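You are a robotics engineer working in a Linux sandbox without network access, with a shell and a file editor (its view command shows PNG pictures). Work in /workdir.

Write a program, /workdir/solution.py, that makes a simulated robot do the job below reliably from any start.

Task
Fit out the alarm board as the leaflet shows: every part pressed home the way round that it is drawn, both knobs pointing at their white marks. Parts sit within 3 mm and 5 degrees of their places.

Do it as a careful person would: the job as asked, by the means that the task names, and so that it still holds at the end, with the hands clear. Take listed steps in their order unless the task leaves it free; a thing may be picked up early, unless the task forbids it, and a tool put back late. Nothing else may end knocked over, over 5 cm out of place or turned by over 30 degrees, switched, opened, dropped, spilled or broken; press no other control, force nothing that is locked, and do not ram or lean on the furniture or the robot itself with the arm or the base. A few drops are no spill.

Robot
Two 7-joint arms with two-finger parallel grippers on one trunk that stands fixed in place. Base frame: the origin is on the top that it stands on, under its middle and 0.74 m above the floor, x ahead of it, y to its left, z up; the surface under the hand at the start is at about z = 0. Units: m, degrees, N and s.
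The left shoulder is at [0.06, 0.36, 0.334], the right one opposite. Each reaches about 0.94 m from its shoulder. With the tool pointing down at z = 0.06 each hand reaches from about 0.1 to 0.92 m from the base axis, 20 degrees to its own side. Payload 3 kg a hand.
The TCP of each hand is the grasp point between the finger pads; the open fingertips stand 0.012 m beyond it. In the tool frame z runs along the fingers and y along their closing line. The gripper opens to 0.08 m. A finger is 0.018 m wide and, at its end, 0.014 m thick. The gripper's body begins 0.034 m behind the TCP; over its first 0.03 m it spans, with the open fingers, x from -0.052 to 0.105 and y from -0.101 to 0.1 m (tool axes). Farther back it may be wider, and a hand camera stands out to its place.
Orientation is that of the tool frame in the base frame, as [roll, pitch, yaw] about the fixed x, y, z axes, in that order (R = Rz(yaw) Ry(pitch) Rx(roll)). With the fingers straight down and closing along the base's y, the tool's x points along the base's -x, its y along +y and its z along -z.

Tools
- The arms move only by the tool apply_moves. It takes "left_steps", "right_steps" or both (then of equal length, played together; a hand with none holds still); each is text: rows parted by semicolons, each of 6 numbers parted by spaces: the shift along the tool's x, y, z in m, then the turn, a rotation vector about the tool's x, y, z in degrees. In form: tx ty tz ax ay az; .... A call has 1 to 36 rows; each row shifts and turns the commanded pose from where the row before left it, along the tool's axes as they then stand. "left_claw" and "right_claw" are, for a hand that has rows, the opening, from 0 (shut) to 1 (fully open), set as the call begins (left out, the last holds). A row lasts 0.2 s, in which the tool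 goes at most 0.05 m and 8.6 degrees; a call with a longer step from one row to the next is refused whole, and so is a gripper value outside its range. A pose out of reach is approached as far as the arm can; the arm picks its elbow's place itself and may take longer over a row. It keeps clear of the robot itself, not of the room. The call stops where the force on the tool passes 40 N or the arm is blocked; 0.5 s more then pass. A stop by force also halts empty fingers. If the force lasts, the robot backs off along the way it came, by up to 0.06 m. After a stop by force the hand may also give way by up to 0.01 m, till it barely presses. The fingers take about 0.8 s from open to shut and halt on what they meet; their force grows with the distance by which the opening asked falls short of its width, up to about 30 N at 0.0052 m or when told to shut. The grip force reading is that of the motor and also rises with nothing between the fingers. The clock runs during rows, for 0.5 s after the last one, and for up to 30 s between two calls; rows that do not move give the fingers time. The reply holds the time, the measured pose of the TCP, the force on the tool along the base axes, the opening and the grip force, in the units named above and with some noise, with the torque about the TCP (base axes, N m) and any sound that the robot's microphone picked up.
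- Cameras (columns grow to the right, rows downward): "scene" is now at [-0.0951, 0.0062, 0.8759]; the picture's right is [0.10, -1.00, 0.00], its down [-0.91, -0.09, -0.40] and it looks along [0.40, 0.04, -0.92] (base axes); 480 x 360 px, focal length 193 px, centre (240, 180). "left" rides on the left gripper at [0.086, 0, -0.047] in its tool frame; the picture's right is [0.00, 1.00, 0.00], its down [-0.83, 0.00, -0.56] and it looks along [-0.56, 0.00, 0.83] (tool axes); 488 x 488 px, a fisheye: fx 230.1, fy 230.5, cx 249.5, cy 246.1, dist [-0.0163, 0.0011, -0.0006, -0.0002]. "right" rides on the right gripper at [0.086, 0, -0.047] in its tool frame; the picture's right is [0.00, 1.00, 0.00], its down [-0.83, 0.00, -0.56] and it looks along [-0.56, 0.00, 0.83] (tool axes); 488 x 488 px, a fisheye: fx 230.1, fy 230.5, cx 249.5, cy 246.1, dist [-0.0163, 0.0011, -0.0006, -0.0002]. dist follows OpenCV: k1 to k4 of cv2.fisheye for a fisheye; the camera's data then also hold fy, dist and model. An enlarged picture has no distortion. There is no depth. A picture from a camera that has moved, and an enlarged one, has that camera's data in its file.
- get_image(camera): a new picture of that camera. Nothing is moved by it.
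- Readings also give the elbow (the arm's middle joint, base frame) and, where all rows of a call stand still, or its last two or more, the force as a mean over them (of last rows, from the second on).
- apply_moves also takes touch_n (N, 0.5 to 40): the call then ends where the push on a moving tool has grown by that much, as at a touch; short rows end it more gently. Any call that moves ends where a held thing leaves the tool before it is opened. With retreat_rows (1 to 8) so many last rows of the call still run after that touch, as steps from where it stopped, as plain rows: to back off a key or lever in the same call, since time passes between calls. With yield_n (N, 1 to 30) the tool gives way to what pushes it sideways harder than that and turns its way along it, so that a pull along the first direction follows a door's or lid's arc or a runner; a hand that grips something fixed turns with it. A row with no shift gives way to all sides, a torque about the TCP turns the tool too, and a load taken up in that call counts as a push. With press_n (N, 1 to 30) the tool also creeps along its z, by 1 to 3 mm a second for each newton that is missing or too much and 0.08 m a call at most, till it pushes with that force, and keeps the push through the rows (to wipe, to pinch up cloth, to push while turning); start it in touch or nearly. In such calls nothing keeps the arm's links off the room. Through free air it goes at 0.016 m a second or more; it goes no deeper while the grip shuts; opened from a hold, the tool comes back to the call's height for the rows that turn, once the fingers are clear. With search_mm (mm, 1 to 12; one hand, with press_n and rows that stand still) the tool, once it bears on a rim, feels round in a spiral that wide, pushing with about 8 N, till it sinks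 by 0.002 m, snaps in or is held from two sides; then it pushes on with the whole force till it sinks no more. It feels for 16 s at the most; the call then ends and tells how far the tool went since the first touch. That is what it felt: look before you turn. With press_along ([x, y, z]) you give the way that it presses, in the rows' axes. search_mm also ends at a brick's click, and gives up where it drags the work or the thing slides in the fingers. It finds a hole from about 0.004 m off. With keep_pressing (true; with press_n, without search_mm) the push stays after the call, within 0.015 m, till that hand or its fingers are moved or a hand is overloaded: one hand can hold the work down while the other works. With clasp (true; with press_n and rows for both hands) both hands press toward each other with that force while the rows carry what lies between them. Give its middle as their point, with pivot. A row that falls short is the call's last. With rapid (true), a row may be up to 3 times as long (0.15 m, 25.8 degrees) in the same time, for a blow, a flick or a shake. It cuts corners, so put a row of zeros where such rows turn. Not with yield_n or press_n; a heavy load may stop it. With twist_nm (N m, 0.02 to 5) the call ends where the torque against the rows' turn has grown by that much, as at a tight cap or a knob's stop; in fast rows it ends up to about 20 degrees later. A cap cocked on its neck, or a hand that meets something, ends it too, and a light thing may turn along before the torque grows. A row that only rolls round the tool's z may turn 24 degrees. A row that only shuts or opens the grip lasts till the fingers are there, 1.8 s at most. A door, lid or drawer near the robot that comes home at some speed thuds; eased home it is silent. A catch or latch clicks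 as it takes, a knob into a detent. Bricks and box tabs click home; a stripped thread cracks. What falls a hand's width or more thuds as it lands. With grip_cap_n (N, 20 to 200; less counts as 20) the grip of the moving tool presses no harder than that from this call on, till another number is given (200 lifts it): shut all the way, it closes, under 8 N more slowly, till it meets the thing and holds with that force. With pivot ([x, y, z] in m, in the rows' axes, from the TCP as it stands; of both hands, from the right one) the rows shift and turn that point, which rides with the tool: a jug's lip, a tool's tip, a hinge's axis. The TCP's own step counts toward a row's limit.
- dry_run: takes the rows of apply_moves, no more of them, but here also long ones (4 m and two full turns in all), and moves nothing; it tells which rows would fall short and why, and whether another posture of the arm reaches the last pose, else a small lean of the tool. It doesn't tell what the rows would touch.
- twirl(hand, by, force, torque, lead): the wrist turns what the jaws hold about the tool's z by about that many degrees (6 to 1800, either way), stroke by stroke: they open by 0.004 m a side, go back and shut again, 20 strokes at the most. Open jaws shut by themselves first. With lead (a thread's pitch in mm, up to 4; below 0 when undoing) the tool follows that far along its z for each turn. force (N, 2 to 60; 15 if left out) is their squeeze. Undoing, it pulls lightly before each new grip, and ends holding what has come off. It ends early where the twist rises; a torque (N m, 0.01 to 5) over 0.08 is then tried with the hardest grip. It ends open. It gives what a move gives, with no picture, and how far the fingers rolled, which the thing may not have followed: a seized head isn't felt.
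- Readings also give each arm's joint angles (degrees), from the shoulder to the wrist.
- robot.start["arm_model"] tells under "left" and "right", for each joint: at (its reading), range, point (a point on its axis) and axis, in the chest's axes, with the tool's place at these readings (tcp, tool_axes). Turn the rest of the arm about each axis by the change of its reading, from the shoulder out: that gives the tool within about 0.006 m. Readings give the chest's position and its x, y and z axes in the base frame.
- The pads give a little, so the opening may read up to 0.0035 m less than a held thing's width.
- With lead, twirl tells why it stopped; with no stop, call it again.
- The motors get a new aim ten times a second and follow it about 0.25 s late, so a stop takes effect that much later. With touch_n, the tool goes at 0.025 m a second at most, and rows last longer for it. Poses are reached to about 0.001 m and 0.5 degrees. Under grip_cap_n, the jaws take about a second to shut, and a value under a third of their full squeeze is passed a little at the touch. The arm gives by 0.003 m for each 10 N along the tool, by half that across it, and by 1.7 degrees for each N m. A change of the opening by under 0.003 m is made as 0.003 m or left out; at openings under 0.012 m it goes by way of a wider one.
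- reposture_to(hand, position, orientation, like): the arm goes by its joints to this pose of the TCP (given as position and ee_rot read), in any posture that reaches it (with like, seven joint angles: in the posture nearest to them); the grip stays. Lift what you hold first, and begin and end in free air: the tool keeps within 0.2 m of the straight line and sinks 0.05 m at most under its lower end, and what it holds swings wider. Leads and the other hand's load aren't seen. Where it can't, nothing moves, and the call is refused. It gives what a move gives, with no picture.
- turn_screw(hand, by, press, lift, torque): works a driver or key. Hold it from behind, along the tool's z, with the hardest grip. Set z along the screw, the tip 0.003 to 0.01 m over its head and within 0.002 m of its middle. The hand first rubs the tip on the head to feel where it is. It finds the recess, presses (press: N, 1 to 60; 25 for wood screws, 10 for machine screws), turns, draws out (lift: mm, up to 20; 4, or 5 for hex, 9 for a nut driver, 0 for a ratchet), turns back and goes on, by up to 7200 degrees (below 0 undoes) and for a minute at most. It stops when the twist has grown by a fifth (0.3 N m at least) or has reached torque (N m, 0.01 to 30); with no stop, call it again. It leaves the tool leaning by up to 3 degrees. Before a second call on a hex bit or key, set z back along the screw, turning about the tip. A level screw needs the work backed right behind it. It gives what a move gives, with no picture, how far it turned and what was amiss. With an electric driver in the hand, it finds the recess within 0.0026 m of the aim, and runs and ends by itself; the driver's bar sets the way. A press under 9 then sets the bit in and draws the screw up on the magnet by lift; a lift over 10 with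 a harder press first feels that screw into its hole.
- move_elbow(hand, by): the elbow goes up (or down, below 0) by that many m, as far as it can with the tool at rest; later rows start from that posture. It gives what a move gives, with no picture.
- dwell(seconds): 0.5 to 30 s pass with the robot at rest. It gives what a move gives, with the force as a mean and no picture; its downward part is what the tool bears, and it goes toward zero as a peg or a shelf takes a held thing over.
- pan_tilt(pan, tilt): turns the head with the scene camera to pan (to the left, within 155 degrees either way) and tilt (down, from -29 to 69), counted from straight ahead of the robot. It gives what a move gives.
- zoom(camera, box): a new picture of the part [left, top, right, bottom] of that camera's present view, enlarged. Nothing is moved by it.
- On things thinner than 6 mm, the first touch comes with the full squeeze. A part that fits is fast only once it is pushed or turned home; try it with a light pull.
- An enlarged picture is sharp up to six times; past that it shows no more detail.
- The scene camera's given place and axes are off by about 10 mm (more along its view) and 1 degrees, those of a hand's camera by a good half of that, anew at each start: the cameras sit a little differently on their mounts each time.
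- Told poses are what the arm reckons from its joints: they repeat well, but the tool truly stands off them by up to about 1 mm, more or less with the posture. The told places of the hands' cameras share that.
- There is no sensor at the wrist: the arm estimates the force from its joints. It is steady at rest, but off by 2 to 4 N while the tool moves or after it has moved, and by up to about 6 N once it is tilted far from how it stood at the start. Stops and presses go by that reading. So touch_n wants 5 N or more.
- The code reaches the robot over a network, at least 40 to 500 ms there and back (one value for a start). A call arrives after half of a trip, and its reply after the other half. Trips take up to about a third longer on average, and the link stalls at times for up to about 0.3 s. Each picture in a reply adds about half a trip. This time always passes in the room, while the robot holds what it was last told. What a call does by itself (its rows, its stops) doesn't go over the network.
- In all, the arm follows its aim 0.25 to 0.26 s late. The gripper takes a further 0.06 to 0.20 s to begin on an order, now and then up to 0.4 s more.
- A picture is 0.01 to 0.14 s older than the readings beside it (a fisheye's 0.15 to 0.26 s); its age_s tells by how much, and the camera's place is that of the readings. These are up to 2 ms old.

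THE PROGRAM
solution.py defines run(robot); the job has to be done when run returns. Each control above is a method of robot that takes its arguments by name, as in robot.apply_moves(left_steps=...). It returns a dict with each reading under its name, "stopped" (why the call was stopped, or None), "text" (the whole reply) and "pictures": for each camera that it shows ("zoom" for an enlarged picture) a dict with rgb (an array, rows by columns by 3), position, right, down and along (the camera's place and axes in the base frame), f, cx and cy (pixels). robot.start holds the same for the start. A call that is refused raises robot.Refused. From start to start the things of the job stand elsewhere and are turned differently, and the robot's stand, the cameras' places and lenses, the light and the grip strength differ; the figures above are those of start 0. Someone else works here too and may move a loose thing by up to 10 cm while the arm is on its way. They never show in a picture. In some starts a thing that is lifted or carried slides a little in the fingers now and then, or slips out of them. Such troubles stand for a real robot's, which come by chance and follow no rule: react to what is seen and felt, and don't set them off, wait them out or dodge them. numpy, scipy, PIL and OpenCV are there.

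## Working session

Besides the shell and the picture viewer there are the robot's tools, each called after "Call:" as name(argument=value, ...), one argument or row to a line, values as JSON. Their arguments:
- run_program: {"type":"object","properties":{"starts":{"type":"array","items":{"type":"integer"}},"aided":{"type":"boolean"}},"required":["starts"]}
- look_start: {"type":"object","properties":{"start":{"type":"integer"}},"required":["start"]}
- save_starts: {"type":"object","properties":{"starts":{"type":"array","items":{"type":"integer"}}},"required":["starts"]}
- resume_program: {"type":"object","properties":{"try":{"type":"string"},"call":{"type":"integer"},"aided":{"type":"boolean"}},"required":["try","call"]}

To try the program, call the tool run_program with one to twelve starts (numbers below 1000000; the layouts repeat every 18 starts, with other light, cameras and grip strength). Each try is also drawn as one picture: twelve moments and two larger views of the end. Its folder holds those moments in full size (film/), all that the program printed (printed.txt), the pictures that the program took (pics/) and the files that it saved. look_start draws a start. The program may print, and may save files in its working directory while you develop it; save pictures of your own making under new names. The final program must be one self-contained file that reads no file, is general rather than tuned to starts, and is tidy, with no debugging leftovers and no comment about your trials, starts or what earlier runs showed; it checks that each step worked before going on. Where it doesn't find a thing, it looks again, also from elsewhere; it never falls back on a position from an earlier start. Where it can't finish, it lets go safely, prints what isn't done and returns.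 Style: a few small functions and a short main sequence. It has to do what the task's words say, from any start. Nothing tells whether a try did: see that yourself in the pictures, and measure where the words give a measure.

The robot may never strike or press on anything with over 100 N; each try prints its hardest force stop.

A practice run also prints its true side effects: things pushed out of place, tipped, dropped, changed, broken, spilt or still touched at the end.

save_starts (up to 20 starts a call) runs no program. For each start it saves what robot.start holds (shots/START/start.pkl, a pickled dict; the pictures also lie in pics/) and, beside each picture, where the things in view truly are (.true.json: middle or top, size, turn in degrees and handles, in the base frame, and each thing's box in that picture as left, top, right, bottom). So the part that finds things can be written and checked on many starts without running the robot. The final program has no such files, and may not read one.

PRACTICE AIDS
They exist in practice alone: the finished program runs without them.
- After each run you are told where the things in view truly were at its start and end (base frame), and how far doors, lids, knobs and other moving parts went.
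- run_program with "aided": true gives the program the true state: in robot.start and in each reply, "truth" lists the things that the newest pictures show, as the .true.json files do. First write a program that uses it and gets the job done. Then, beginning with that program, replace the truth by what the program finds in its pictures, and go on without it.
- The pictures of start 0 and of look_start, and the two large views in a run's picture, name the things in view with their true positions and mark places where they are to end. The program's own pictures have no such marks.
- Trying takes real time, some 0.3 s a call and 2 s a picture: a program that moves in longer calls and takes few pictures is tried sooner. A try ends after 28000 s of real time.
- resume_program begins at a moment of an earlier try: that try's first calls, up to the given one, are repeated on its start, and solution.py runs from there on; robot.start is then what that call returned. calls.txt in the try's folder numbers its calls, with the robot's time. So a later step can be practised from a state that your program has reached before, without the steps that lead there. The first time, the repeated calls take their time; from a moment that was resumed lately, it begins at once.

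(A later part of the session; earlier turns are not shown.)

```bash
cd /workdir; python3 -c "
import json,pickle
for s in range(18):
    th={}
    d=pickle.load(open(f'shots/{s}/start.pkl','rb'))
    print('=== start',s,d['left_position'],d['right_position'],d['left_ee_rot'],d['right_ee_rot'],d['head pan, tilt'], d['chest position'])
    for c in ['scene','left','right']:
        for t in json.load(open(f'shots/{s}/pics/000_{c}.true.json'))['things']:
            th[(t['name'],tuple(t['centre']))]=t
    for k,t in th.items(): print('  ',t['name'].ljust(22),t['centre'],t.get('size'),t.get('yaw'),t.get('tilt'),t.get('foot_top_z'))
"
```

```text
=== start 0 [0.4663, 0.2763, 0.3184] [0.5951, -0.1716, 0.2879] [-180.0, 0.0, 180.0] [180.0, 0.0, 180.0] [5.5, 66.2] [0.0001, -0.0002, 0.3341]
   alarm board            [0.271, 0.023, 0.016] [0.212, 0.152, 0.031] 16.0 0 [0.0, 0.031]
   memory chip            [0.337, 0.282, 0.011] [0.037, 0.014, 0.012] 8.0 0 [0.005, 0.017]
   controller module      [0.328, 0.233, 0.014] [0.045, 0.019, 0.017] -90.0 0 [0.006, 0.023]
   blue relay             [0.31, 0.364, 0.014] [0.022, 0.017, 0.024] 30.0 90 [0.005, 0.022]
   round siren            [0.325, -0.199, 0.017] [0.023, 0.023, 0.023] -35.0 0 [0.005, 0.028]
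   display module         [0.398, 0.256, 0.014] [0.08, 0.036, 0.017] -90.0 0 [0.006, 0.023]
   motion sensor          [0.406, -0.139, 0.019] [0.033, 0.025, 0.028] 168.0 0 [0.005, 0.033]
   smoke sensor           [0.392, -0.21, 0.017] [0.033, 0.022, 0.024] -82.0 0 [0.005, 0.029]
   green terminal block   [0.42, -0.081, 0.008] [0.016, 0.022, 0.024] 137.0 90 [0.0, 0.016]
   pointer knob           [0.244, 0.283, 0.013] [0.02, 0.02, 0.016] -166.0 0 [0.005, 0.021]
   pointer knob           [0.21, 0.234, 0.013] [0.02, 0.02, 0.016] 105.0 0 [0.005, 0.021]
   alarm leaflet          [0.607, 0.057, 0.133] [0.42, 0.193, 0.265] -93.0 0 [0.0, 0.265]
   beige parts tray       [0.328, 0.285, 0.007] [0.22, 0.28, 0.013] -90.0 0 [0.0, 0.013]
   grey parts tray        [0.349, -0.229, 0.007] [0.22, 0.28, 0.013] -90.0 0 [0.0, 0.013]
   orange t-shirt         [0.375, 0.566, 0.007] None None None None
=== start 1 [0.3967, 0.5094, 0.3138] [0.5159, 0.0005, 0.3422] [180.0, 0.0, 180.0] [180.0, 0.0, -180.0] [24.6, 65.4] [0.0, 0.0, 0.334]
   alarm board            [0.312, 0.139, 0.016] [0.212, 0.152, 0.031] 96.0 0 [0.0, 0.031]
   memory chip            [0.29, 0.384, 0.011] [0.037, 0.014, 0.012] 98.0 0 [0.005, 0.017]
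   controller module      [0.355, 0.338, 0.014] [0.045, 0.019, 0.017] -90.0 0 [0.006, 0.023]
   blue relay             [0.29, 0.446, 0.014] [0.022, 0.017, 0.024] -145.0 90 [0.005, 0.022]
   round siren            [0.309, -0.101, 0.017] [0.023, 0.023, 0.023] -121.0 0 [0.005, 0.028]
   display module         [0.425, 0.36, 0.014] [0.08, 0.036, 0.017] -90.0 0 [0.006, 0.023]
   motion sensor          [0.393, -0.034, 0.019] [0.033, 0.025, 0.028] 14.0 0 [0.005, 0.033]
   smoke sensor           [0.425, -0.155, 0.018] [0.033, 0.022, 0.024] -90.0 0 [0.006, 0.03]
   green terminal block   [0.394, -0.092, 0.013] [0.016, 0.022, 0.024] 162.0 90 [0.005, 0.021]
   pointer knob           [0.24, 0.486, 0.013] [0.02, 0.02, 0.016] 114.0 0 [0.005, 0.021]
   pointer knob           [0.267, 0.316, 0.013] [0.02, 0.02, 0.016] -4.0 0 [0.005, 0.021]
   red key top            [0.275, -0.063, 0.011] [0.016, 0.016, 0.012] -162.0 0 [0.005, 0.017]
   yellow key top         [0.23, -0.202, 0.011] [0.016, 0.016, 0.012] 112.0 0 [0.005, 0.017]
   green key top          [0.201, -0.144, 0.006] [0.016, 0.016, 0.012] 116.0 0 [0.0, 0.012]
   alarm leaflet          [0.623, 0.052, 0.133] [0.42, 0.193, 0.265] -89.0 0 [0.0, 0.265]
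   beige parts tray       [0.355, 0.39, 0.007] [0.22, 0.28, 0.013] -90.0 0 [0.0, 0.013]
=== start 2 [0.5999, 0.0373, 0.3238] [0.473, -0.4601, 0.3499] [180.0, 0.0, 180.0] [-179.9, 0.0, -179.9] [-2.8, 61.9] [-0.0, -0.0002, 0.334]
   alarm board            [0.335, -0.08, 0.016] [0.212, 0.152, 0.031] -88.0 0 [0.0, 0.031]
   memory chip            [0.297, 0.149, 0.011] [0.037, 0.014, 0.012] -163.0 0 [0.005, 0.017]
   controller module      [0.469, 0.269, 0.013] [0.045, 0.019, 0.017] 146.0 0 [0.005, 0.022]
   blue relay             [0.315, 0.07, 0.012] [0.022, 0.017, 0.024] -15.0 112 [0.0, 0.025]
   round siren            [0.321, -0.275, 0.017] [0.023, 0.023, 0.023] -113.0 0 [0.005, 0.028]
   display module         [0.425, 0.16, 0.014] [0.08, 0.036, 0.017] -90.0 0 [0.006, 0.023]
   motion sensor          [0.407, -0.275, 0.019] [0.033, 0.025, 0.028] 0.0 2 [0.005, 0.034]
   smoke sensor           [0.425, -0.355, 0.018] [0.033, 0.022, 0.024] -90.0 0 [0.006, 0.03]
   green terminal block   [0.407, -0.315, 0.013] [0.016, 0.022, 0.024] -68.0 90 [0.005, 0.021]
   red key top            [0.177, -0.338, 0.006] [0.016, 0.016, 0.012] 76.0 0 [0.0, 0.012]
   yellow key top         [0.252, -0.367, 0.011] [0.016, 0.016, 0.012] -59.0 0 [0.005, 0.017]
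   green key top          [0.285, -0.275, 0.011] [0.016, 0.016, 0.012] -90.0 0 [0.005, 0.017]
   alarm leaflet          [0.62, -0.063, 0.133] [0.42, 0.193, 0.265] -91.0 0 [0.0, 0.265]
   yellow duster          [0.328, -0.593, 0.016] None None None None
   grey parts tray        [0.355, -0.33, 0.007] [0.22, 0.28, 0.013] -90.0 0 [0.0, 0.013]
   beige parts tray       [0.355, 0.19, 0.007] [0.22, 0.28, 0.013] -90.0 0 [0.0, 0.013]
=== start 3 [0.6169, 0.3302, 0.2782] [0.539, -0.2131, 0.2944] [180.0, 0.0, 180.0] [180.0, 0.0, -179.9] [10.9, 63.6] [0.0, -0.0002, 0.334]
   alarm board            [0.334, 0.016, 0.016] [0.212, 0.152, 0.031] -81.0 0 [0.0, 0.031]
   memory chip            [0.294, 0.362, 0.011] [0.037, 0.014, 0.012] -68.0 0 [0.005, 0.017]
   controller module      [0.339, 0.28, 0.014] [0.045, 0.019, 0.017] -126.0 1 [0.005, 0.023]
   blue relay             [0.521, 0.294, 0.009] [0.022, 0.017, 0.024] 137.0 90 [0.0, 0.017]
   round siren            [0.357, -0.141, 0.017] [0.023, 0.023, 0.023] 22.0 0 [0.005, 0.028]
   display module         [0.428, 0.208, 0.014] [0.08, 0.036, 0.017] -124.0 3 [0.004, 0.023]
   motion sensor          [0.425, -0.175, 0.02] [0.033, 0.025, 0.028] -90.0 0 [0.006, 0.033]
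   smoke sensor           [0.396, -0.226, 0.017] [0.033, 0.022, 0.024] -95.0 0 [0.005, 0.029]
   green terminal block   [0.327, -0.254, 0.013] [0.016, 0.022, 0.024] 18.0 90 [0.005, 0.021]
   red key top            [0.281, -0.27, 0.011] [0.016, 0.016, 0.012] 162.0 0 [0.005, 0.017]
   green key top          [0.285, -0.175, 0.011] [0.016, 0.016, 0.012] -90.0 0 [0.005, 0.017]
   alarm leaflet          [0.631, 0.002, 0.133] [0.42, 0.193, 0.265] -90.0 0 [0.0, 0.265]
   grey parts tray        [0.355, -0.23, 0.007] [0.22, 0.28, 0.013] -90.0 0 [0.0, 0.013]
   beige parts tray       [0.355, 0.29, 0.007] [0.22, 0.28, 0.013] -90.0 0 [0.0, 0.013]
   orange t-shirt         [0.374, 0.567, 0.007] None None None None
   yellow duster          [0.328, -0.493, 0.016] None None None None
=== start 4 [0.5126, 0.323, 0.255] [0.5746, -0.0961, 0.2862] [179.9, -0.1, 179.9] [-180.0, 0.0, -180.0] [4.7, 66.0] [-0.0002, 0.0001, 0.334]
   alarm board            [0.257, 0.02, 0.016] [0.212, 0.152, 0.031] -28.0 0 [0.0, 0.031]
   memory chip            [0.458, 0.351, 0.011] [0.037, 0.014, 0.012] -108.0 0 [0.005, 0.017]
   controller module      [0.343, 0.362, 0.013] [0.045, 0.019, 0.017] -142.0 0 [0.005, 0.022]
   blue relay             [0.306, 0.286, 0.014] [0.022, 0.017, 0.024] -135.0 90 [0.005, 0.022]
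   round siren            [0.331, -0.181, 0.017] [0.023, 0.023, 0.023] 167.0 0 [0.005, 0.028]
   display module         [0.447, 0.217, 0.014] [0.08, 0.036, 0.017] -79.0 2 [0.005, 0.023]
   motion sensor          [0.418, -0.093, 0.014] [0.033, 0.025, 0.028] 67.0 0 [0.0, 0.028]
   smoke sensor           [0.425, -0.255, 0.018] [0.033, 0.022, 0.024] -90.0 0 [0.006, 0.03]
   green terminal block   [0.327, -0.25, 0.013] [0.016, 0.022, 0.024] -177.0 90 [0.005, 0.021]
   pointer knob           [0.257, 0.326, 0.013] [0.02, 0.02, 0.016] 140.0 0 [0.005, 0.021]
   pointer knob           [0.272, 0.199, 0.013] [0.02, 0.02, 0.016] 25.0 0 [0.005, 0.021]
   alarm leaflet          [0.628, 0.074, 0.133] [0.42, 0.193, 0.265] -89.0 0 [0.0, 0.265]
   beige parts tray       [0.351, 0.285, 0.007] [0.22, 0.28, 0.013] -90.0 0 [0.0, 0.013]
   orange t-shirt         [0.375, 0.566, 0.007] None None None None
   grey parts tray        [0.355, -0.23, 0.007] [0.22, 0.28, 0.013] -90.0 0 [0.0, 0.013]
=== start 5 [0.5953, 0.2403, 0.3275] [0.649, -0.2144, 0.3069] [-180.0, 0.0, 180.0] [-180.0, 0.0, -180.0] [-1.2, 62.0] [-0.0, -0.0001, 0.334]
   alarm board            [0.319, 0.029, 0.016] [0.212, 0.152, 0.031] -109.0 0 [0.0, 0.031]
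   memory chip            [0.3, 0.346, 0.011] [0.037, 0.014, 0.012] -48.0 0 [0.005, 0.017]
   controller module      [0.383, 0.318, 0.013] [0.045, 0.019, 0.017] -91.0 0 [0.005, 0.022]
   blue relay             [0.333, 0.205, 0.014] [0.022, 0.017, 0.024] 119.0 90 [0.005, 0.022]
   round siren            [0.334, -0.133, 0.017] [0.023, 0.023, 0.023] 14.0 0 [0.005, 0.028]
   display module         [0.425, 0.26, 0.014] [0.08, 0.036, 0.017] -90.0 0 [0.006, 0.023]
   motion sensor          [0.413, -0.137, 0.019] [0.033, 0.025, 0.028] 83.0 0 [0.005, 0.033]
   smoke sensor           [0.399, -0.231, 0.017] [0.033, 0.022, 0.024] -172.0 0 [0.005, 0.029]
   green terminal block   [0.351, -0.2, 0.013] [0.016, 0.022, 0.024] -36.0 90 [0.005, 0.021]
   green key top          [0.277, -0.165, 0.011] [0.016, 0.016, 0.012] -169.0 0 [0.005, 0.017]
   alarm leaflet          [0.624, 0.07, 0.133] [0.42, 0.193, 0.265] -90.0 0 [0.0, 0.265]
   beige parts tray       [0.355, 0.29, 0.007] [0.22, 0.28, 0.013] -90.0 0 [0.0, 0.013]
   grey parts tray        [0.355, -0.23, 0.007] [0.22, 0.28, 0.013] -90.0 0 [0.0, 0.013]
=== start 6 [0.5904, 0.3697, 0.3099] [0.4819, -0.0566, 0.2768] [-180.0, 0.0, 180.0] [-180.0, -0.1, 179.9] [8.4, 62.6] [0.0, 0.0002, 0.3341]
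   alarm board            [0.383, 0.089, 0.016] [0.212, 0.152, 0.031] 94.0 0 [0.0, 0.031]
   memory chip            [0.318, 0.289, 0.011] [0.037, 0.014, 0.012] -111.0 0 [0.005, 0.017]
   controller module      [0.305, 0.406, 0.013] [0.045, 0.019, 0.017] -118.0 0 [0.005, 0.022]
   blue relay             [0.563, 0.406, 0.009] [0.022, 0.017, 0.024] 125.0 90 [0.0, 0.017]
   round siren            [0.33, -0.15, 0.017] [0.023, 0.023, 0.023] -68.0 0 [0.005, 0.028]
   display module         [0.425, 0.31, 0.014] [0.08, 0.036, 0.017] -90.0 0 [0.006, 0.023]
   motion sensor          [0.397, -0.128, 0.019] [0.033, 0.025, 0.028] 93.0 0 [0.005, 0.033]
   smoke sensor           [0.425, -0.205, 0.018] [0.033, 0.022, 0.024] -90.0 0 [0.006, 0.03]
   green terminal block   [0.381, -0.208, 0.013] [0.016, 0.022, 0.024] 164.0 90 [0.005, 0.021]
   pointer knob           [0.253, 0.351, 0.013] [0.02, 0.02, 0.016] 140.0 0 [0.005, 0.021]
   yellow key top         [0.248, -0.275, 0.011] [0.016, 0.016, 0.012] 71.0 0 [0.005, 0.017]
   green key top          [0.23, -0.184, 0.011] [0.016, 0.016, 0.012] -113.0 0 [0.005, 0.017]
   alarm leaflet          [0.6, 0.099, 0.133] [0.42, 0.193, 0.265] -89.0 0 [0.0, 0.265]
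   grey parts tray        [0.355, -0.18, 0.007] [0.22, 0.28, 0.013] -90.0 0 [0.0, 0.013]
   beige parts tray       [0.355, 0.34, 0.007] [0.22, 0.28, 0.013] -90.0 0 [0.0, 0.013]
   orange t-shirt         [0.374, 0.617, 0.007] None None None None
=== start 7 [0.5122, 0.4234, 0.2884] [0.5459, -0.0825, 0.3495] [179.9, 0.0, 179.8] [-179.9, 0.0, 180.0] [0.2, 65.5] [-0.0001, 0.0002, 0.3341]
   alarm board            [0.261, 0.004, 0.016] [0.212, 0.152, 0.031] 180.0 0 [0.0, 0.031]
   memory chip            [0.401, 0.196, 0.011] [0.037, 0.014, 0.012] 165.0 0 [0.005, 0.017]
   controller module      [0.466, 0.388, 0.013] [0.045, 0.019, 0.017] 4.0 0 [0.005, 0.022]
   blue relay             [0.295, 0.375, 0.014] [0.022, 0.017, 0.024] -148.0 90 [0.005, 0.022]
   round siren            [0.326, -0.146, 0.017] [0.023, 0.023, 0.023] 146.0 0 [0.005, 0.028]
   display module         [0.388, 0.296, 0.013] [0.08, 0.036, 0.017] -114.0 0 [0.005, 0.022]
   motion sensor          [0.436, -0.096, 0.014] [0.033, 0.025, 0.028] 56.0 0 [0.0, 0.028]
   smoke sensor           [0.43, -0.227, 0.017] [0.033, 0.022, 0.024] 180.0 0 [0.005, 0.029]
   green terminal block   [0.355, -0.255, 0.018] [0.016, 0.022, 0.024] -90.0 0 [0.006, 0.03]
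   pointer knob           [0.285, 0.3, 0.013] [0.02, 0.02, 0.016] -90.0 0 [0.005, 0.021]
   pointer knob           [0.284, 0.212, 0.013] [0.02, 0.02, 0.016] -134.0 0 [0.005, 0.021]
   red key top            [0.28, -0.145, 0.011] [0.016, 0.016, 0.012] -150.0 0 [0.005, 0.017]
   green key top          [0.278, -0.316, 0.011] [0.016, 0.016, 0.012] -43.0 0 [0.005, 0.017]
   alarm leaflet          [0.61, -0.004, 0.133] [0.42, 0.193, 0.265] -88.0 0 [0.0, 0.265]
   orange t-shirt         [0.375, 0.566, 0.007] None None None None
   beige parts tray       [0.355, 0.29, 0.007] [0.22, 0.28, 0.013] -90.0 0 [0.0, 0.013]
=== start 8 [0.484, -0.0335, 0.3453] [0.4793, -0.4704, 0.2787] [180.0, 0.0, -180.0] [180.0, 0.0, -179.9] [-28.2, 64.8] [0.0, 0.0, 0.3339]
   alarm board            [0.357, -0.155, 0.016] [0.212, 0.152, 0.031] -100.0 0 [0.0, 0.031]
   memory chip            [0.469, 0.157, 0.011] [0.037, 0.014, 0.012] -103.0 0 [0.005, 0.017]
   controller module      [0.383, 0.0, 0.013] [0.045, 0.019, 0.017] 178.0 0 [0.005, 0.022]
   blue relay             [0.31, 0.157, 0.014] [0.022, 0.017, 0.024] -101.0 90 [0.005, 0.022]
   round siren            [0.348, -0.398, 0.017] [0.023, 0.023, 0.023] 96.0 0 [0.005, 0.028]
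   display module         [0.421, 0.068, 0.014] [0.08, 0.036, 0.017] -91.0 0 [0.006, 0.023]
   motion sensor          [0.389, -0.36, 0.019] [0.033, 0.025, 0.028] 103.0 0 [0.005, 0.033]
   smoke sensor           [0.425, -0.455, 0.018] [0.033, 0.022, 0.024] -90.0 0 [0.006, 0.03]
   green terminal block   [0.355, -0.455, 0.018] [0.016, 0.022, 0.024] -90.0 0 [0.006, 0.03]
   pointer knob           [0.227, 0.162, 0.013] [0.02, 0.02, 0.016] 114.0 0 [0.005, 0.021]
   pointer knob           [0.281, 0.046, 0.013] [0.02, 0.02, 0.016] -91.0 0 [0.005, 0.021]
   red key top            [0.263, -0.511, 0.011] [0.016, 0.016, 0.012] -166.0 0 [0.005, 0.017]
   yellow key top         [0.239, -0.464, 0.011] [0.016, 0.016, 0.012] 115.0 0 [0.005, 0.017]
   green key top          [0.223, -0.553, 0.006] [0.016, 0.016, 0.012] -167.0 0 [0.0, 0.012]
   grey parts tray        [0.355, -0.43, 0.007] [0.22, 0.28, 0.013] -90.0 0 [0.0, 0.013]
   alarm leaflet          [0.633, -0.22, 0.133] [0.42, 0.193, 0.265] -90.0 0 [0.0, 0.265]
=== start 9 [0.5708, 0.3982, 0.2951] [0.6697, -0.1499, 0.2764] [180.0, 0.0, 179.9] [180.0, 0.0, 180.0] [2.5, 65.8] [-0.0001, 0.0001, 0.334]
   alarm board            [0.265, 0.034, 0.016] [0.212, 0.152, 0.031] -32.0 0 [0.0, 0.031]
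   memory chip            [0.409, 0.327, 0.011] [0.037, 0.014, 0.012] -26.0 0 [0.005, 0.017]
   controller module      [0.31, 0.238, 0.013] [0.045, 0.019, 0.017] 34.0 0 [0.005, 0.022]
   blue relay             [0.415, 0.414, 0.012] [0.022, 0.017, 0.024] 158.0 108 [0.0, 0.024]
   round siren            [0.366, -0.136, 0.017] [0.023, 0.023, 0.023] 173.0 0 [0.005, 0.028]
   display module         [0.437, 0.225, 0.014] [0.08, 0.036, 0.017] -144.0 3 [0.004, 0.023]
   motion sensor          [0.425, -0.175, 0.02] [0.033, 0.025, 0.028] -90.0 0 [0.006, 0.033]
   smoke sensor           [0.401, -0.227, 0.017] [0.033, 0.022, 0.024] -156.0 0 [0.005, 0.029]
   green terminal block   [0.306, -0.237, 0.013] [0.016, 0.022, 0.024] -55.0 90 [0.005, 0.021]
   alarm leaflet          [0.62, 0.083, 0.133] [0.42, 0.193, 0.265] -87.0 0 [0.0, 0.265]
   beige parts tray       [0.355, 0.29, 0.007] [0.22, 0.28, 0.013] -90.0 0 [0.0, 0.013]
   orange t-shirt         [0.375, 0.566, 0.007] None None None None
   grey parts tray        [0.355, -0.23, 0.007] [0.22, 0.28, 0.013] -90.0 0 [0.0, 0.013]
=== start 10 [0.5259, 0.1924, 0.2699] [0.5851, -0.3214, 0.2782] [-180.0, 0.1, -179.9] [180.0, 0.0, -179.9] [-2.2, 60.5] [-0.0001, -0.0001, 0.334]
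   alarm board            [0.278, -0.013, 0.016] [0.212, 0.152, 0.031] -118.0 0 [0.0, 0.031]
   memory chip            [0.299, 0.327, 0.011] [0.037, 0.014, 0.012] 47.0 0 [0.005, 0.017]
   controller module      [0.326, 0.189, 0.014] [0.045, 0.019, 0.017] -90.0 0 [0.006, 0.023]
   blue relay             [0.361, 0.298, 0.014] [0.022, 0.017, 0.024] 119.0 90 [0.005, 0.022]
   round siren            [0.336, -0.193, 0.017] [0.023, 0.023, 0.023] 44.0 0 [0.005, 0.028]
   display module         [0.396, 0.211, 0.014] [0.08, 0.036, 0.017] -90.0 0 [0.006, 0.023]
   motion sensor          [0.416, -0.256, 0.019] [0.033, 0.025, 0.028] -97.0 0 [0.005, 0.033]
   smoke sensor           [0.425, -0.305, 0.018] [0.033, 0.022, 0.024] -90.0 0 [0.006, 0.03]
   green terminal block   [0.329, -0.287, 0.013] [0.016, 0.022, 0.024] 91.0 90 [0.005, 0.021]
   pointer knob           [0.25, 0.26, 0.013] [0.02, 0.02, 0.016] 127.0 0 [0.005, 0.021]
   pointer knob           [0.256, 0.186, 0.013] [0.02, 0.02, 0.016] -90.0 0 [0.005, 0.021]
   alarm leaflet          [0.622, 0.048, 0.133] [0.42, 0.193, 0.265] -87.0 0 [0.0, 0.265]
   beige parts tray       [0.326, 0.241, 0.007] [0.22, 0.28, 0.013] -90.0 0 [0.0, 0.013]
   grey parts tray        [0.355, -0.28, 0.007] [0.22, 0.28, 0.013] -90.0 0 [0.0, 0.013]
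   yellow duster          [0.328, -0.543, 0.016] None None None None
   orange t-shirt         [0.374, 0.517, 0.007] None None None None
=== start 11 [0.5765, 0.1848, 0.2825] [0.5307, -0.2362, 0.3256] [-180.0, 0.0, 180.0] [180.0, 0.0, -179.9] [-4.6, 64.1] [0.0002, 0.0001, 0.3342]
   alarm board            [0.315, -0.07, 0.016] [0.212, 0.152, 0.031] -90.0 0 [0.0, 0.031]
   memory chip            [0.401, 0.261, 0.011] [0.037, 0.014, 0.012] 13.0 4 [0.005, 0.018]
   controller module      [0.41, 0.308, 0.008] [0.045, 0.019, 0.017] 180.0 0 [0.0, 0.017]
   blue relay             [0.31, 0.314, 0.009] [0.022, 0.017, 0.024] -1.0 90 [0.0, 0.017]
   round siren            [0.355, -0.216, 0.017] [0.023, 0.023, 0.023] 180.0 0 [0.005, 0.028]
   display module         [0.427, 0.193, 0.013] [0.08, 0.036, 0.017] 165.0 0 [0.005, 0.022]
   motion sensor          [0.434, -0.175, 0.013] [0.033, 0.025, 0.028] -164.0 40 [-0.006, 0.032]
   smoke sensor           [0.316, -0.314, 0.017] [0.033, 0.022, 0.024] -133.0 0 [0.005, 0.029]
   green terminal block   [0.377, -0.32, 0.013] [0.016, 0.022, 0.024] 28.0 90 [0.005, 0.021]
   pointer knob           [0.231, 0.104, 0.013] [0.02, 0.02, 0.016] 141.0 0 [0.005, 0.021]
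   red key top            [0.258, -0.344, 0.011] [0.016, 0.016, 0.012] -66.0 0 [0.005, 0.017]
   yellow key top         [0.283, -0.402, 0.011] [0.016, 0.016, 0.012] -52.0 0 [0.005, 0.017]
   green key top          [0.285, -0.255, 0.011] [0.016, 0.016, 0.012] -90.0 0 [0.005, 0.017]
   alarm leaflet          [0.624, -0.114, 0.133] [0.42, 0.193, 0.265] -88.0 0 [0.0, 0.265]
   beige parts tray       [0.333, 0.179, 0.007] [0.22, 0.28, 0.013] -89.0 0 [0.0, 0.013]
   grey parts tray        [0.355, -0.31, 0.007] [0.22, 0.28, 0.013] -90.0 0 [0.0, 0.013]
=== start 12 [0.5104, 0.229, 0.2692] [0.5777, -0.1828, 0.2791] [-180.0, 0.0, -180.0] [-180.0, -0.1, -179.9] [7.0, 65.6] [-0.0, 0.0001, 0.3341]
   alarm board            [0.26, 0.02, 0.016] [0.212, 0.152, 0.031] -10.0 0 [0.0, 0.031]
   memory chip            [0.322, 0.362, 0.011] [0.037, 0.014, 0.012] -179.0 0 [0.005, 0.017]
   controller module      [0.407, 0.233, 0.014] [0.045, 0.019, 0.017] -72.0 4 [0.005, 0.023]
   blue relay             [0.469, 0.293, 0.014] [0.022, 0.017, 0.024] 177.0 90 [0.005, 0.022]
   round siren            [0.371, -0.207, 0.017] [0.023, 0.023, 0.023] -127.0 0 [0.005, 0.028]
   display module         [0.411, 0.326, 0.014] [0.08, 0.036, 0.017] -65.0 2 [0.004, 0.024]
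   motion sensor          [0.309, -0.162, 0.019] [0.033, 0.025, 0.028] -3.0 0 [0.005, 0.033]
   smoke sensor           [0.331, -0.086, 0.01] [0.033, 0.022, 0.024] -1.0 101 [-0.003, 0.023]
   green terminal block   [0.355, -0.255, 0.018] [0.016, 0.022, 0.024] -90.0 0 [0.006, 0.03]
   pointer knob           [0.251, 0.239, 0.013] [0.02, 0.02, 0.016] 62.0 0 [0.005, 0.021]
   alarm leaflet          [0.607, 0.04, 0.133] [0.42, 0.193, 0.265] -88.0 0 [0.0, 0.265]
   beige parts tray       [0.355, 0.29, 0.007] [0.22, 0.28, 0.013] -90.0 0 [0.0, 0.013]
   grey parts tray        [0.355, -0.23, 0.007] [0.22, 0.28, 0.013] -90.0 0 [0.0, 0.013]
   orange t-shirt         [0.375, 0.566, 0.007] None None None None
=== start 13 [0.6257, 0.3106, 0.2907] [0.5775, -0.1206, 0.3465] [180.0, 0.1, 179.9] [180.0, 0.0, 180.0] [1.6, 65.5] [0.0001, -0.0001, 0.3339]
   alarm board            [0.387, 0.042, 0.016] [0.212, 0.152, 0.031] 89.0 0 [0.0, 0.031]
   memory chip            [0.46, 0.303, 0.011] [0.037, 0.014, 0.012] 60.0 0 [0.005, 0.017]
   controller module      [0.293, 0.218, 0.013] [0.045, 0.019, 0.017] -123.0 0 [0.005, 0.022]
   blue relay             [0.386, 0.321, 0.014] [0.022, 0.017, 0.024] 156.0 90 [0.005, 0.022]
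   round siren            [0.396, -0.099, 0.012] [0.023, 0.023, 0.023] 83.0 0 [0.0, 0.023]
   display module         [0.425, 0.21, 0.014] [0.08, 0.036, 0.017] -143.0 2 [0.005, 0.023]
   motion sensor          [0.369, -0.224, 0.019] [0.033, 0.025, 0.028] 80.0 0 [0.005, 0.033]
   smoke sensor           [0.381, -0.158, 0.017] [0.033, 0.022, 0.024] 38.0 0 [0.005, 0.029]
   green terminal block   [0.301, -0.215, 0.013] [0.016, 0.022, 0.024] 155.0 90 [0.005, 0.021]
   yellow key top         [0.285, -0.285, 0.011] [0.016, 0.016, 0.012] -90.0 0 [0.005, 0.017]
   alarm leaflet          [0.615, 0.039, 0.133] [0.42, 0.193, 0.265] -93.0 0 [0.0, 0.265]
   beige parts tray       [0.355, 0.29, 0.007] [0.22, 0.28, 0.013] -90.0 0 [0.0, 0.013]
   grey parts tray        [0.355, -0.23, 0.007] [0.22, 0.28, 0.013] -90.0 0 [0.0, 0.013]
=== start 14 [0.5304, 0.1815, 0.2599] [0.5539, -0.392, 0.2558] [-179.9, 0.0, -179.8] [-180.0, 0.0, 180.0] [-18.5, 60.8] [-0.0001, 0.0001, 0.3342]
   alarm board            [0.264, -0.059, 0.016] [0.212, 0.152, 0.031] 6.0 0 [0.0, 0.031]
   memory chip            [0.305, 0.131, 0.011] [0.037, 0.014, 0.012] -68.0 0 [0.005, 0.017]
   controller module      [0.399, 0.235, 0.014] [0.045, 0.019, 0.017] -87.0 3 [0.005, 0.023]
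   blue relay             [0.315, 0.274, 0.014] [0.022, 0.017, 0.024] -4.0 90 [0.005, 0.022]
   round siren            [0.336, -0.315, 0.017] [0.023, 0.023, 0.023] -173.0 0 [0.005, 0.028]
   display module         [0.403, 0.088, 0.014] [0.08, 0.036, 0.017] 69.0 1 [0.005, 0.023]
   motion sensor          [0.404, -0.302, 0.019] [0.033, 0.025, 0.028] -66.0 0 [0.005, 0.033]
   smoke sensor           [0.425, -0.355, 0.018] [0.033, 0.022, 0.024] -90.0 0 [0.006, 0.03]
   green terminal block   [0.355, -0.355, 0.018] [0.016, 0.022, 0.024] -90.0 0 [0.006, 0.03]
   alarm leaflet          [0.618, -0.024, 0.133] [0.42, 0.193, 0.265] -91.0 0 [0.0, 0.265]
   beige parts tray       [0.341, 0.177, 0.007] [0.22, 0.28, 0.013] -96.0 0 [0.0, 0.013]
   grey parts tray        [0.355, -0.33, 0.007] [0.22, 0.28, 0.013] -90.0 0 [0.0, 0.013]
   yellow duster          [0.328, -0.593, 0.016] None None None None
   orange t-shirt         [0.375, 0.467, 0.007] None None None None
=== start 15 [0.5833, 0.3132, 0.3222] [0.575, -0.1662, 0.2686] [180.0, 0.0, -180.0] [-180.0, 0.0, -180.0] [8.2, 66.7] [0.0001, 0.0001, 0.3339]
   alarm board            [0.252, -0.004, 0.016] [0.212, 0.152, 0.031] -12.0 0 [0.0, 0.031]
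   controller module      [0.275, 0.327, 0.013] [0.045, 0.019, 0.017] 160.0 0 [0.005, 0.022]
   blue relay             [0.406, 0.262, 0.014] [0.022, 0.017, 0.024] -7.0 90 [0.005, 0.022]
   round siren            [0.354, -0.14, 0.012] [0.023, 0.023, 0.023] -37.0 0 [0.0, 0.023]
   display module         [0.359, 0.212, 0.014] [0.08, 0.036, 0.017] -93.0 0 [0.006, 0.023]
   motion sensor          [0.257, -0.139, 0.014] [0.033, 0.025, 0.028] -170.0 0 [0.0, 0.028]
   smoke sensor           [0.32, -0.271, 0.017] [0.033, 0.022, 0.024] -54.0 0 [0.005, 0.029]
   green terminal block   [0.318, -0.184, 0.014] [0.016, 0.022, 0.024] -105.0 94 [0.005, 0.023]
   alarm leaflet          [0.562, -0.01, 0.133] [0.42, 0.193, 0.265] -86.0 0 [0.0, 0.265]
   grey parts tray        [0.305, -0.28, 0.007] [0.22, 0.28, 0.013] -90.0 0 [0.0, 0.013]
   beige parts tray       [0.291, 0.245, 0.007] [0.22, 0.28, 0.013] -93.0 0 [0.0, 0.013]
=== start 16 [0.3871, 0.4038, 0.283] [0.4849, 0.0106, 0.3418] [-180.0, 0.1, -180.0] [-180.0, 0.0, 180.0] [19.8, 66.2] [-0.0002, 0.0001, 0.3339]
   alarm board            [0.352, 0.152, 0.016] [0.212, 0.152, 0.031] -180.0 0 [0.0, 0.031]
   memory chip            [0.467, 0.352, 0.011] [0.037, 0.014, 0.012] -2.0 0 [0.005, 0.017]
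   controller module      [0.409, 0.313, 0.013] [0.045, 0.019, 0.017] -163.0 0 [0.005, 0.022]
   blue relay             [0.4, 0.481, 0.014] [0.022, 0.017, 0.024] 150.0 90 [0.005, 0.022]
   round siren            [0.353, -0.056, 0.017] [0.023, 0.023, 0.023] 98.0 3 [0.005, 0.029]
   display module         [0.42, 0.396, 0.014] [0.08, 0.036, 0.017] -2.0 3 [0.004, 0.023]
   motion sensor          [0.344, 0.016, 0.014] [0.033, 0.025, 0.028] 159.0 0 [0.0, 0.028]
   smoke sensor           [0.429, 0.008, 0.012] [0.033, 0.022, 0.024] -56.0 0 [0.0, 0.024]
   green terminal block   [0.35, -0.101, 0.013] [0.016, 0.022, 0.024] -95.0 90 [0.005, 0.021]
   pointer knob           [0.272, 0.485, 0.013] [0.02, 0.02, 0.016] 138.0 0 [0.005, 0.021]
   pointer knob           [0.257, 0.343, 0.013] [0.02, 0.02, 0.016] 44.0 0 [0.005, 0.021]
   yellow key top         [0.241, -0.226, 0.011] [0.016, 0.016, 0.012] 149.0 0 [0.005, 0.017]
   green key top          [0.23, -0.17, 0.011] [0.016, 0.016, 0.012] 22.0 0 [0.005, 0.017]
   beige parts tray       [0.355, 0.39, 0.007] [0.22, 0.28, 0.013] -90.0 0 [0.0, 0.013]
   alarm leaflet          [0.596, 0.121, 0.133] [0.42, 0.193, 0.265] -90.0 0 [0.0, 0.265]
   orange t-shirt         [0.375, 0.666, 0.007] None None None None
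=== start 17 [0.5538, -0.0785, 0.3479] [0.449, -0.5198, 0.35] [180.0, 0.0, 180.0] [-180.0, 0.0, -180.0] [-14.2, 62.0] [0.0001, -0.0001, 0.3341]
   alarm board            [0.329, -0.171, 0.016] [0.212, 0.152, 0.031] -81.0 0 [0.0, 0.031]
   memory chip            [0.471, 0.163, 0.011] [0.037, 0.014, 0.012] 80.0 0 [0.005, 0.017]
   controller module      [0.378, 0.125, 0.013] [0.045, 0.019, 0.017] -92.0 0 [0.005, 0.022]
   blue relay             [0.318, -0.002, 0.014] [0.022, 0.017, 0.024] 151.0 90 [0.005, 0.022]
   round siren            [0.334, -0.35, 0.017] [0.023, 0.023, 0.023] -116.0 0 [0.005, 0.028]
   display module         [0.433, 0.006, 0.014] [0.08, 0.036, 0.017] 137.0 1 [0.005, 0.023]
   motion sensor          [0.426, -0.337, 0.019] [0.033, 0.025, 0.028] 0.0 0 [0.005, 0.033]
   smoke sensor           [0.332, -0.403, 0.017] [0.033, 0.022, 0.024] -63.0 0 [0.005, 0.029]
   green terminal block   [0.406, -0.383, 0.013] [0.016, 0.022, 0.024] 95.0 90 [0.005, 0.021]
   pointer knob           [0.283, 0.059, 0.013] [0.02, 0.02, 0.016] 66.0 0 [0.005, 0.021]
   red key top            [0.161, -0.503, 0.006] [0.016, 0.016, 0.012] -97.0 0 [0.0, 0.012]
   yellow key top         [0.245, -0.511, 0.011] [0.016, 0.016, 0.012] 68.0 0 [0.005, 0.017]
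   green key top          [0.153, -0.452, 0.006] [0.016, 0.016, 0.012] -136.0 0 [0.0, 0.012]
   alarm leaflet          [0.617, -0.104, 0.133] [0.42, 0.193, 0.265] -90.0 0 [0.0, 0.265]
   grey parts tray        [0.355, -0.43, 0.007] [0.22, 0.28, 0.013] -90.0 0 [0.0, 0.013]
   yellow duster          [0.328, -0.693, 0.016] None None None None
```

```bash
cd /workdir; cat > solution.py <<'EOF'
import numpy as np, pickle
from scipy.spatial.transform import Rotation as Rot

def pose(r,h):
    return np.array(r[h+'_position']), Rot.from_euler('xyz', r[h+'_ee_rot'], degrees=True).as_matrix()

def rows(p0,R0,p1,R1,ds=0.045,da=8.0):
    rv=Rot.from_matrix(R0.T@R1).as_rotvec()
    n=int(max(1,np.ceil(np.linalg.norm(p1-p0)/ds),np.ceil(np.degrees(np.linalg.norm(rv))/da)))
    out=[]
    for i in range(n):
        R=R0@Rot.from_rotvec(rv*i/n).as_matrix()
        out.append(list(R.T@(p1-p0)/n)+list(np.degrees(rv)/n))
    return '; '.join(' '.join('%.5f'%v for v in r) for r in out)

def run(robot):
    r=robot.start
    print(r.keys())
    def go(h,p,R):
        nonlocal r
        p0,R0=pose(r,h)
        r=robot.apply_moves(**{h+'_steps':rows(p0,R0,np.array(p),R)})
        print(r['text']); print(list(r['pictures']))
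    D=np.diag([-1.,1,-1])
    go('left',[0.45,0.5,0.35],D)
    go('right',[0.45,-0.45,0.35],D)
    z=robot.zoom(camera='scene',box=[200,70,305,150]); print(z['text'], {k:(v if k!='rgb' else v.shape) for k,v in z['pictures']['zoom'].items()})
    z=robot.zoom(camera='scene',box=[160,130,240,210]); print(z['pictures']['zoom']['rgb'].shape)
    z=robot.zoom(camera='scene',box=[210,145,290,225])
    z=robot.zoom(camera='scene',box=[262,135,342,215])
    # leaflet by hand camera
    R=Rot.from_euler('y',-20,degrees=True).as_matrix()@D
    go('left',[0.42,0.06,0.30],R)
    g=robot.get_image(camera='left')
    for box in ([100,100,400,400],[100,100,250,250],[250,100,400,250],[100,250,250,400],[250,250,400,400]):
        z=robot.zoom(camera='left',box=box); print({k:(v if k!='rgb' else v.shape) for k,v in z['pictures']['zoom'].items()})
    R=Rot.from_euler('y',25,degrees=True).as_matrix()@D
    go('left',[0.30,0.02,0.14],R)
    for box in ([100,100,400,400],[150,150,250,250],[250,150,350,250],[150,250,250,350],[250,250,350,350]):
        z=robot.zoom(camera='left',box=box)
EOF
```

```text
(no output)
```

Call:
run_program(
  starts=[0],
  aided=true,
)

```text
start 0: the program ran to its end; ended at 12 s after 19 calls; force stops 0; side effects: none; picture: runs/003_start0/film.png
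truly, at the start (base frame, m): alarm board middle [0.271, 0.023, 0.016], turned 16.0 degrees; memory chip middle [0.337, 0.282, 0.011], turned 8.0 degrees; controller module middle [0.328, 0.233, 0.014], turned -90.0 degrees; blue relay middle [0.31, 0.364, 0.014], turned 30.0 degrees; round siren middle [0.325, -0.199, 0.017], turned -35.0 degrees; display module middle [0.398, 0.256, 0.014], turned -90.0 degrees; motion sensor middle [0.406, -0.139, 0.019], turned 168.0 degrees; smoke sensor middle [0.392, -0.21, 0.017], turned -82.0 degrees; green terminal block middle [0.42, -0.081, 0.008], turned 137.0 degrees; pointer knob middle [0.244, 0.283, 0.013], turned -166.0 degrees; pointer knob middle [0.21, 0.234, 0.013], turned 105.0 degrees; alarm leaflet middle [0.607, 0.057, 0.133], turned -93.0 degrees; beige parts tray middle [0.328, 0.285, 0.007], turned -90.0 degrees; grey parts tray middle [0.349, -0.229, 0.007], turned -90.0 degrees; orange t-shirt middle [0.375, 0.566, 0.007], its own corners (two of the hem, then the upper outer ends) [[0.237, 0.434, 0.011], [0.512, 0.433, 0.011], [0.422, 0.542, 0.005], [0.328, 0.544, 0.005]], the middle of its top edge [0.375, 0.455, 0.006], 44% lying open
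truly, at the end (base frame, m): alarm board middle [0.271, 0.023, 0.016], turned 16.0 degrees; memory chip middle [0.337, 0.282, 0.011], turned 8.0 degrees; controller module middle [0.328, 0.233, 0.014], turned -90.0 degrees; blue relay middle [0.31, 0.364, 0.014], turned 30.0 degrees; round siren middle [0.325, -0.199, 0.017], turned -35.0 degrees; display module middle [0.398, 0.256, 0.014], turned -90.0 degrees; motion sensor middle [0.406, -0.139, 0.019], turned 168.0 degrees; smoke sensor middle [0.392, -0.21, 0.017], turned -82.0 degrees; green terminal block middle [0.42, -0.081, 0.008], turned 137.0 degrees; red key top middle [0.234, -0.319, 0.011], turned -30.0 degrees; yellow key top middle [0.246, -0.274, 0.011], turned -6.0 degrees; green key top middle [0.273, -0.307, 0.011], turned -105.0 degrees; grey parts tray middle [0.349, -0.229, 0.007], turned -90.0 degrees; beige parts tray middle [0.328, 0.285, 0.007], turned -90.0 degrees; alarm leaflet middle [0.607, 0.057, 0.133], turned -93.0 degrees; yellow duster middle [0.328, -0.493, 0.016], its own corners [[0.414, -0.452, 0.001], [0.434, -0.532, 0.013], [0.223, -0.504, 0.001], [0.283, -0.422, 0.002]], 30% lying open
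 [0.14, -0.16, 0.27]
right_gripper_width: 0.0799
right_grip_force: 0.0
right_joint angles: [-0.2, -27.4, -11.8, 143.1, -5.9, 63.9, -8.0]
right_elbow: [-0.0139, -0.377, 0.652]
left joints allow a turn about the tool's z of: [270.0, -110.0]
chest position: [0.0001, -0.0002, 0.3341]
chest axes: [[1.0, 0.0, 0.0], [0.0, 1.0, 0.0], [0.0, 0.0, 1.0]]
head pan, tilt: [5.5, 66.2]
[]
{'position': array([0.3223, 0.0606, 0.3154]), 'right': array([5.0e-04, 1.0e+00, 1.1e-03]), 'down': array([ 0.5864, -0.0013,  0.81  ]), 'along': array([ 8.100e-01,  2.000e-04, -5.864e-01]), 'f': 251.4, 'cx': 242.6, 'cy': 234.4, 'age_s': 0.224, 'rgb': (488, 488, 3)}
{'position': array([0.3222, 0.0608, 0.3156]), 'right': array([8.e-04, 1.e+00, 1.e-03]), 'down': array([ 0.5864, -0.0013,  0.8101]), 'along': array([ 8.101e-01, -1.000e-04, -5.864e-01]), 'f': 517.8, 'cx': 486.6, 'cy': 476.0, 'age_s': 0.255, 'rgb': (488, 488, 3)}
{'position': array([0.3222, 0.0608, 0.3156]), 'right': array([8.e-04, 1.e+00, 8.e-04]), 'down': array([ 0.5864, -0.0012,  0.81  ]), 'along': array([ 8.100e-01, -2.000e-04, -5.864e-01]), 'f': 514.9, 'cx': -1.4, 'cy': 475.6, 'age_s': 0.232, 'rgb': (488, 488, 3)}
{'position': array([0.3222, 0.0608, 0.3156]), 'right': array([8.e-04, 1.e+00, 8.e-04]), 'down': array([ 0.5865, -0.0012,  0.81  ]), 'along': array([ 8.100e-01, -2.000e-04, -5.865e-01]), 'f': 500.3, 'cx': 484.8, 'cy': -8.6, 'age_s': 0.253, 'rgb': (488, 488, 3)}
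{'position': array([0.3222, 0.0608, 0.3156]), 'right': array([8.e-04, 1.e+00, 9.e-04]), 'down': array([ 0.5865, -0.0012,  0.81  ]), 'along': array([ 8.100e-01, -2.000e-04, -5.865e-01]), 'f': 498.6, 'cx': 0.1, 'cy': -8.5, 'age_s': 0.241, 'rgb': (488, 488, 3)}
clock: 11.1
left_position: [0.2996, 0.0212, 0.1399]
left_ee_rot: [-180.0, -25.1, 179.5]
left_contact_force: [-0.5, -0.9, -1.4]
left_moment: [0.23, -0.06, -0.26]
left_gripper_width: 0.0799
left_grip_force: 0.0
left_joint angles: [15.1, 7.4, 33.2, 141.6, 18.7, 51.0, 34.0]
left_elbow: [0.1537, 0.288, 0.639]
right_position: [0.4499, -0.4505, 0.3498]
right_ee_rot: [180.0, 0.1, 180.0]
right_contact_force: [-0.7, -0.9, 1.6]
right_moment: [0.13, -0.03, 0.27]
right_gripper_width: 0.0799
right_grip_force: 0.1
right_joint angles: [-0.2, -27.4, -11.8, 143.0, -5.9, 63.9, -8.0]
right_elbow: [-0.0139, -0.377, 0.652]
left joints allow a turn about the tool's z of: [300.0, -80.0]
chest position: [0.0001, -0.0002, 0.3341]
chest axes: [[1.0, -0.0001, 0.0], [0.0001, 1.0, 0.0], [0.0, 0.0, 1.0]]
head pan, tilt: [5.5, 66.2]
[]
```

```bash
cd /workdir/runs/003_start0; ls . pics film; cat calls.txt; head -c 5000 printed.txt
```

```text
.:
calls.txt
film
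film.png
pics
printed.txt
solution.py

film:
00_0s.png
01_0s.png
02_5s.png
03_5s.png
04_5s.png
05_5s.png
06_11s.png
07_11s.png
08_11s.png
09_11s.png
10_12s.png
11_12s.png

pics:
000_left.json
000_left.png
000_right.json
000_right.png
000_scene.json
000_scene.png
003_zoom.json
003_zoom.png
004_zoom.json
004_zoom.png
005_zoom.json
005_zoom.png
006_zoom.json
006_zoom.png
009_left.json
009_left.png
010_zoom.json
010_zoom.png
011_zoom.json
011_zoom.png
012_zoom.json
012_zoom.png
013_zoom.json
013_zoom.png
014_zoom.json
014_zoom.png
017_zoom.json
017_zoom.png
018_zoom.json
018_zoom.png
019_zoom.json
019_zoom.png
020_zoom.json
020_zoom.png
021_zoom.json
021_zoom.png
1 1.8 s apply_moves
2 4.2 s apply_moves
3 4.4 s zoom
4 4.6 s zoom
5 4.8 s zoom
6 5.0 s zoom
7 7.7 s apply_moves
8 7.9 s get_image
9 8.1 s zoom
10 8.3 s zoom
11 8.6 s zoom
12 8.8 s zoom
13 9.0 s zoom
14 11.1 s apply_moves
15 11.2 s zoom
16 11.4 s zoom
17 11.7 s zoom
18 11.9 s zoom
19 12.1 s zoom
dict_keys(['stopped', 'text', 'clock', 'left_position', 'left_ee_rot', 'left_contact_force', 'left_moment', 'left_gripper_width', 'left_grip_force', 'left_joint angles', 'left_elbow', 'right_position', 'right_ee_rot', 'right_contact_force', 'right_moment', 'right_gripper_width', 'right_grip_force', 'right_joint angles', 'right_elbow', 'chest position', 'chest axes', 'head pan, tilt', 'truth', 'pictures', 'arm_model'])
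clock: 1.8
left_position: [0.4492, 0.5005, 0.3503]
left_ee_rot: [-179.8, 0.0, 179.9]
left_contact_force: [-2.2, 0.1, 0.4]
left_moment: [0.15, -0.46, -0.38]
left_gripper_width: 0.0799
left_grip_force: 0.0
left_joint angles: [-5.1, -24.8, -13.6, 140.7, -6.1, 63.7, -14.8]
left_elbow: [-0.002, 0.3739, 0.6541]
right_position: [0.5951, -0.1716, 0.2879]
right_ee_rot: [179.9, 0.0, 180.0]
right_contact_force: [-0.4, 0.4, 1.1]
right_moment: [0.03, 0.0, 0.02]
right_gripper_width: 0.0799
right_grip_force: 0.0
right_joint angles: [14.7, 5.9, 4.8, 118.0, -0.6, 56.1, 19.8]
right_elbow: [0.169, -0.3241, 0.64]
left joints allow a turn about the tool's z of: [240.0, -140.0]
chest position: [0.0001, -0.0002, 0.3341]
chest axes: [[1.0, 0.0, 0.0], [0.0, 1.0, 0.0], [0.0, 0.0, 1.0]]
head pan, tilt: [5.5, 66.2]
[]
clock: 4.2
left_position: [0.4496, 0.4995, 0.3499]
left_ee_rot: [-180.0, 0.0, -180.0]
left_contact_force: [-1.8, -0.1, 0.6]
left_moment: [0.33, -0.32, -0.3]
left_gripper_width: 0.0799
left_grip_force: 0.0
left_joint angles: [-5.1, -24.9, -13.4, 140.8, -6.3, 63.6, -14.5]
left_elbow: [-0.002, 0.3739, 0.6541]
right_position: [0.45, -0.4503, 0.3499]
right_ee_rot: [179.9, 0.1, 180.0]
right_contact_force: [-1.1, 0.3, 1.6]
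right_moment: [0.13, -0.19, 0.29]
right_gripper_width: 0.0799
right_grip_force: 0.2
right_joint angles: [-0.1, -27.4, -11.8, 143.0, -5.9, 63.9, -8.1]
right_elbow: [-0.0139, -0.377, 0.652]
right joints allow a turn about the tool's z of: [180.0, -250.0]
chest position: [0.0001, -0.0002, 0.3341]
chest axes: [[1.0, -0.0002, 0.0], [0.0002, 1.0, 0.0], [0.0, 0.0, 1.0]]
head pan, tilt: [5.5, 66.2]
[]
4.50 times; it has an f, cx and cy of its own {'position': array([-0.0951,  0.0062,  0.8759]), 'right': array([ 0.095 , -0.9955,  0.    ]), 'down': array([-0.9111, -0.087 , -0.4028]), 'along': array([ 0.401 ,  0.0383, -0.9153]), 'f': 869.0, 'cx': 183.8, 'cy': 495.0, 'age_s': 0.027, 'rgb': (360, 480, 3)}
(360, 480, 3)
clock: 7.7
left_position: [0.4198, 0.0602, 0.3002]
left_ee_rot: [180.0, 19.9, -179.6]
left_contact_force: [-0.7, -0.6, 1.6]
left_moment: [0.17, -0.11, -0.21]
left_gripper_width: 0.0799
left_grip_force: 0.0
left_joint angles: [7.8, -21.2, 35.0, 147.6, -2.4, 35.2, 44.7]
left_elbow: [0.003, 0.3201, 0.653]
right_position: [0.4499, -0.4504, 0.3499]
right_ee_rot: [180.0, 0.1, 180.0]
right_contact_force: [-0.7, -0.4, 1.5]
right_moment: [0.14, -0.16, 0.27]
right_gripper_width: 0.0799
right_grip_force: 0.0
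right_joint angles: [-0.2, -27.4, -11.8, 143.1, -5.9, 63.9, -8.0]
right_elbow: [-0.0139, -0.377, 0.652]
left joints allow a turn about the tool's z of: [270.0, -110.0]
chest position: [0.0001, -0.0002, 0.3341]
chest axes: [[1.0, 0.0, 0.0], [0.0, 1.0, 0.0], [0.0, 0.0, 1.0]]
head pan, tilt: [5.5, 66.2]
[]
{'position': array([0.3223, 0.0606, 0.3154]), 'right': array([5.0e-04, 1.0e+00, 1.1e-03]), 'down': array([ 0.5864, -0.0013,  0.81  ]), 'along': array([ 8.100e-01,  2.000e-04, -5.864e-01]), 'f': 251.4, 'cx': 242.6, 'cy': 234.4, 'age_s': 0.224, 'rgb': (488, 488, 3)}
{'position': array([0.3222, 0.0608, 0.3156]), 'right': array([8.e-04, 1.e+00, 1.e-03]), 'down': array([ 0.5864, -0.0013,  0.8101]), 'along': array([ 8.101e-01, -1.000e-04, -5.864e-01]), 'f': 517.8, 'cx': 486.6, 'cy': 476.0, 'age_s': 0.255, 'rgb': (488, 488, 3)}
{'position': array([0.3222, 0.0608, 0.3156]), 'right': array([8.e-04, 1.e+00, 8.e-04]), 'down': array([ 0.5864, -0.0012,  0.81  ]), 'along': array([ 8.100e-01, -2.000e-04, -5.864e-01]), 'f': 514.9, 'cx': -1.4, 'cy': 475.6, 'age_s': 0.232, 'rgb': (488, 488, 3)}
{'position': array([0.3222, 0.0608, 0.3156]), 'right': array([8.e-04, 1.e+00, 8.e-04]), 'down': array([ 0.5865, -0.0012,  0.81  ]), 'along': array([ 8.100e-01, -2.000e-04, -5.865e-01]), 'f': 500.3, 'cx': 484.8, 'cy': -8.6, 'age_s': 0.253, 'rgb': (488, 488, 3)}
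{'position': array([0.3222, 0.0608, 0.3156]), 'right': array([8.e-04, 1.e+00, 9.e-04]), 'down': array([ 0.5865, -0.0012,  0.81  ]), 'along': array([ 8.100e-01, -2.000e-04, -5.865e-01]), 'f': 498.6, 'cx': 0.1, 'cy': -8.5, 'age_s': 0.241, 'rgb': (488, 488, 3)}
clock: 11.1
left_position: [0.2996, 0.0212, 0.1399]
left_ee_rot: [-180.0, -25.1, 179.5]
left_contact_force: [-0.5, -0.9, -1.4]
left_moment: [0.23, -0.06, -0.26]
left_gripper_width: 0.0799
left_grip_force: 0.0
left_joint angles: [15.1, 7.4, 33.2, 141.6, 18.7, 51.0, 34.0]
left_elbow: [0.1537, 0.288, 0.639]
right_position: [0.4499, -0.4505, 0.3498]
right_ee_rot: [180.0, 0.1, 180.0]
right_contact_force: [-0.7, -0.9, 1.6]
right_moment: [0.13, -0.03, 0.27]
right_gripper_width: 0.0799
right_grip_force: 0.1
right_joint angles:
```

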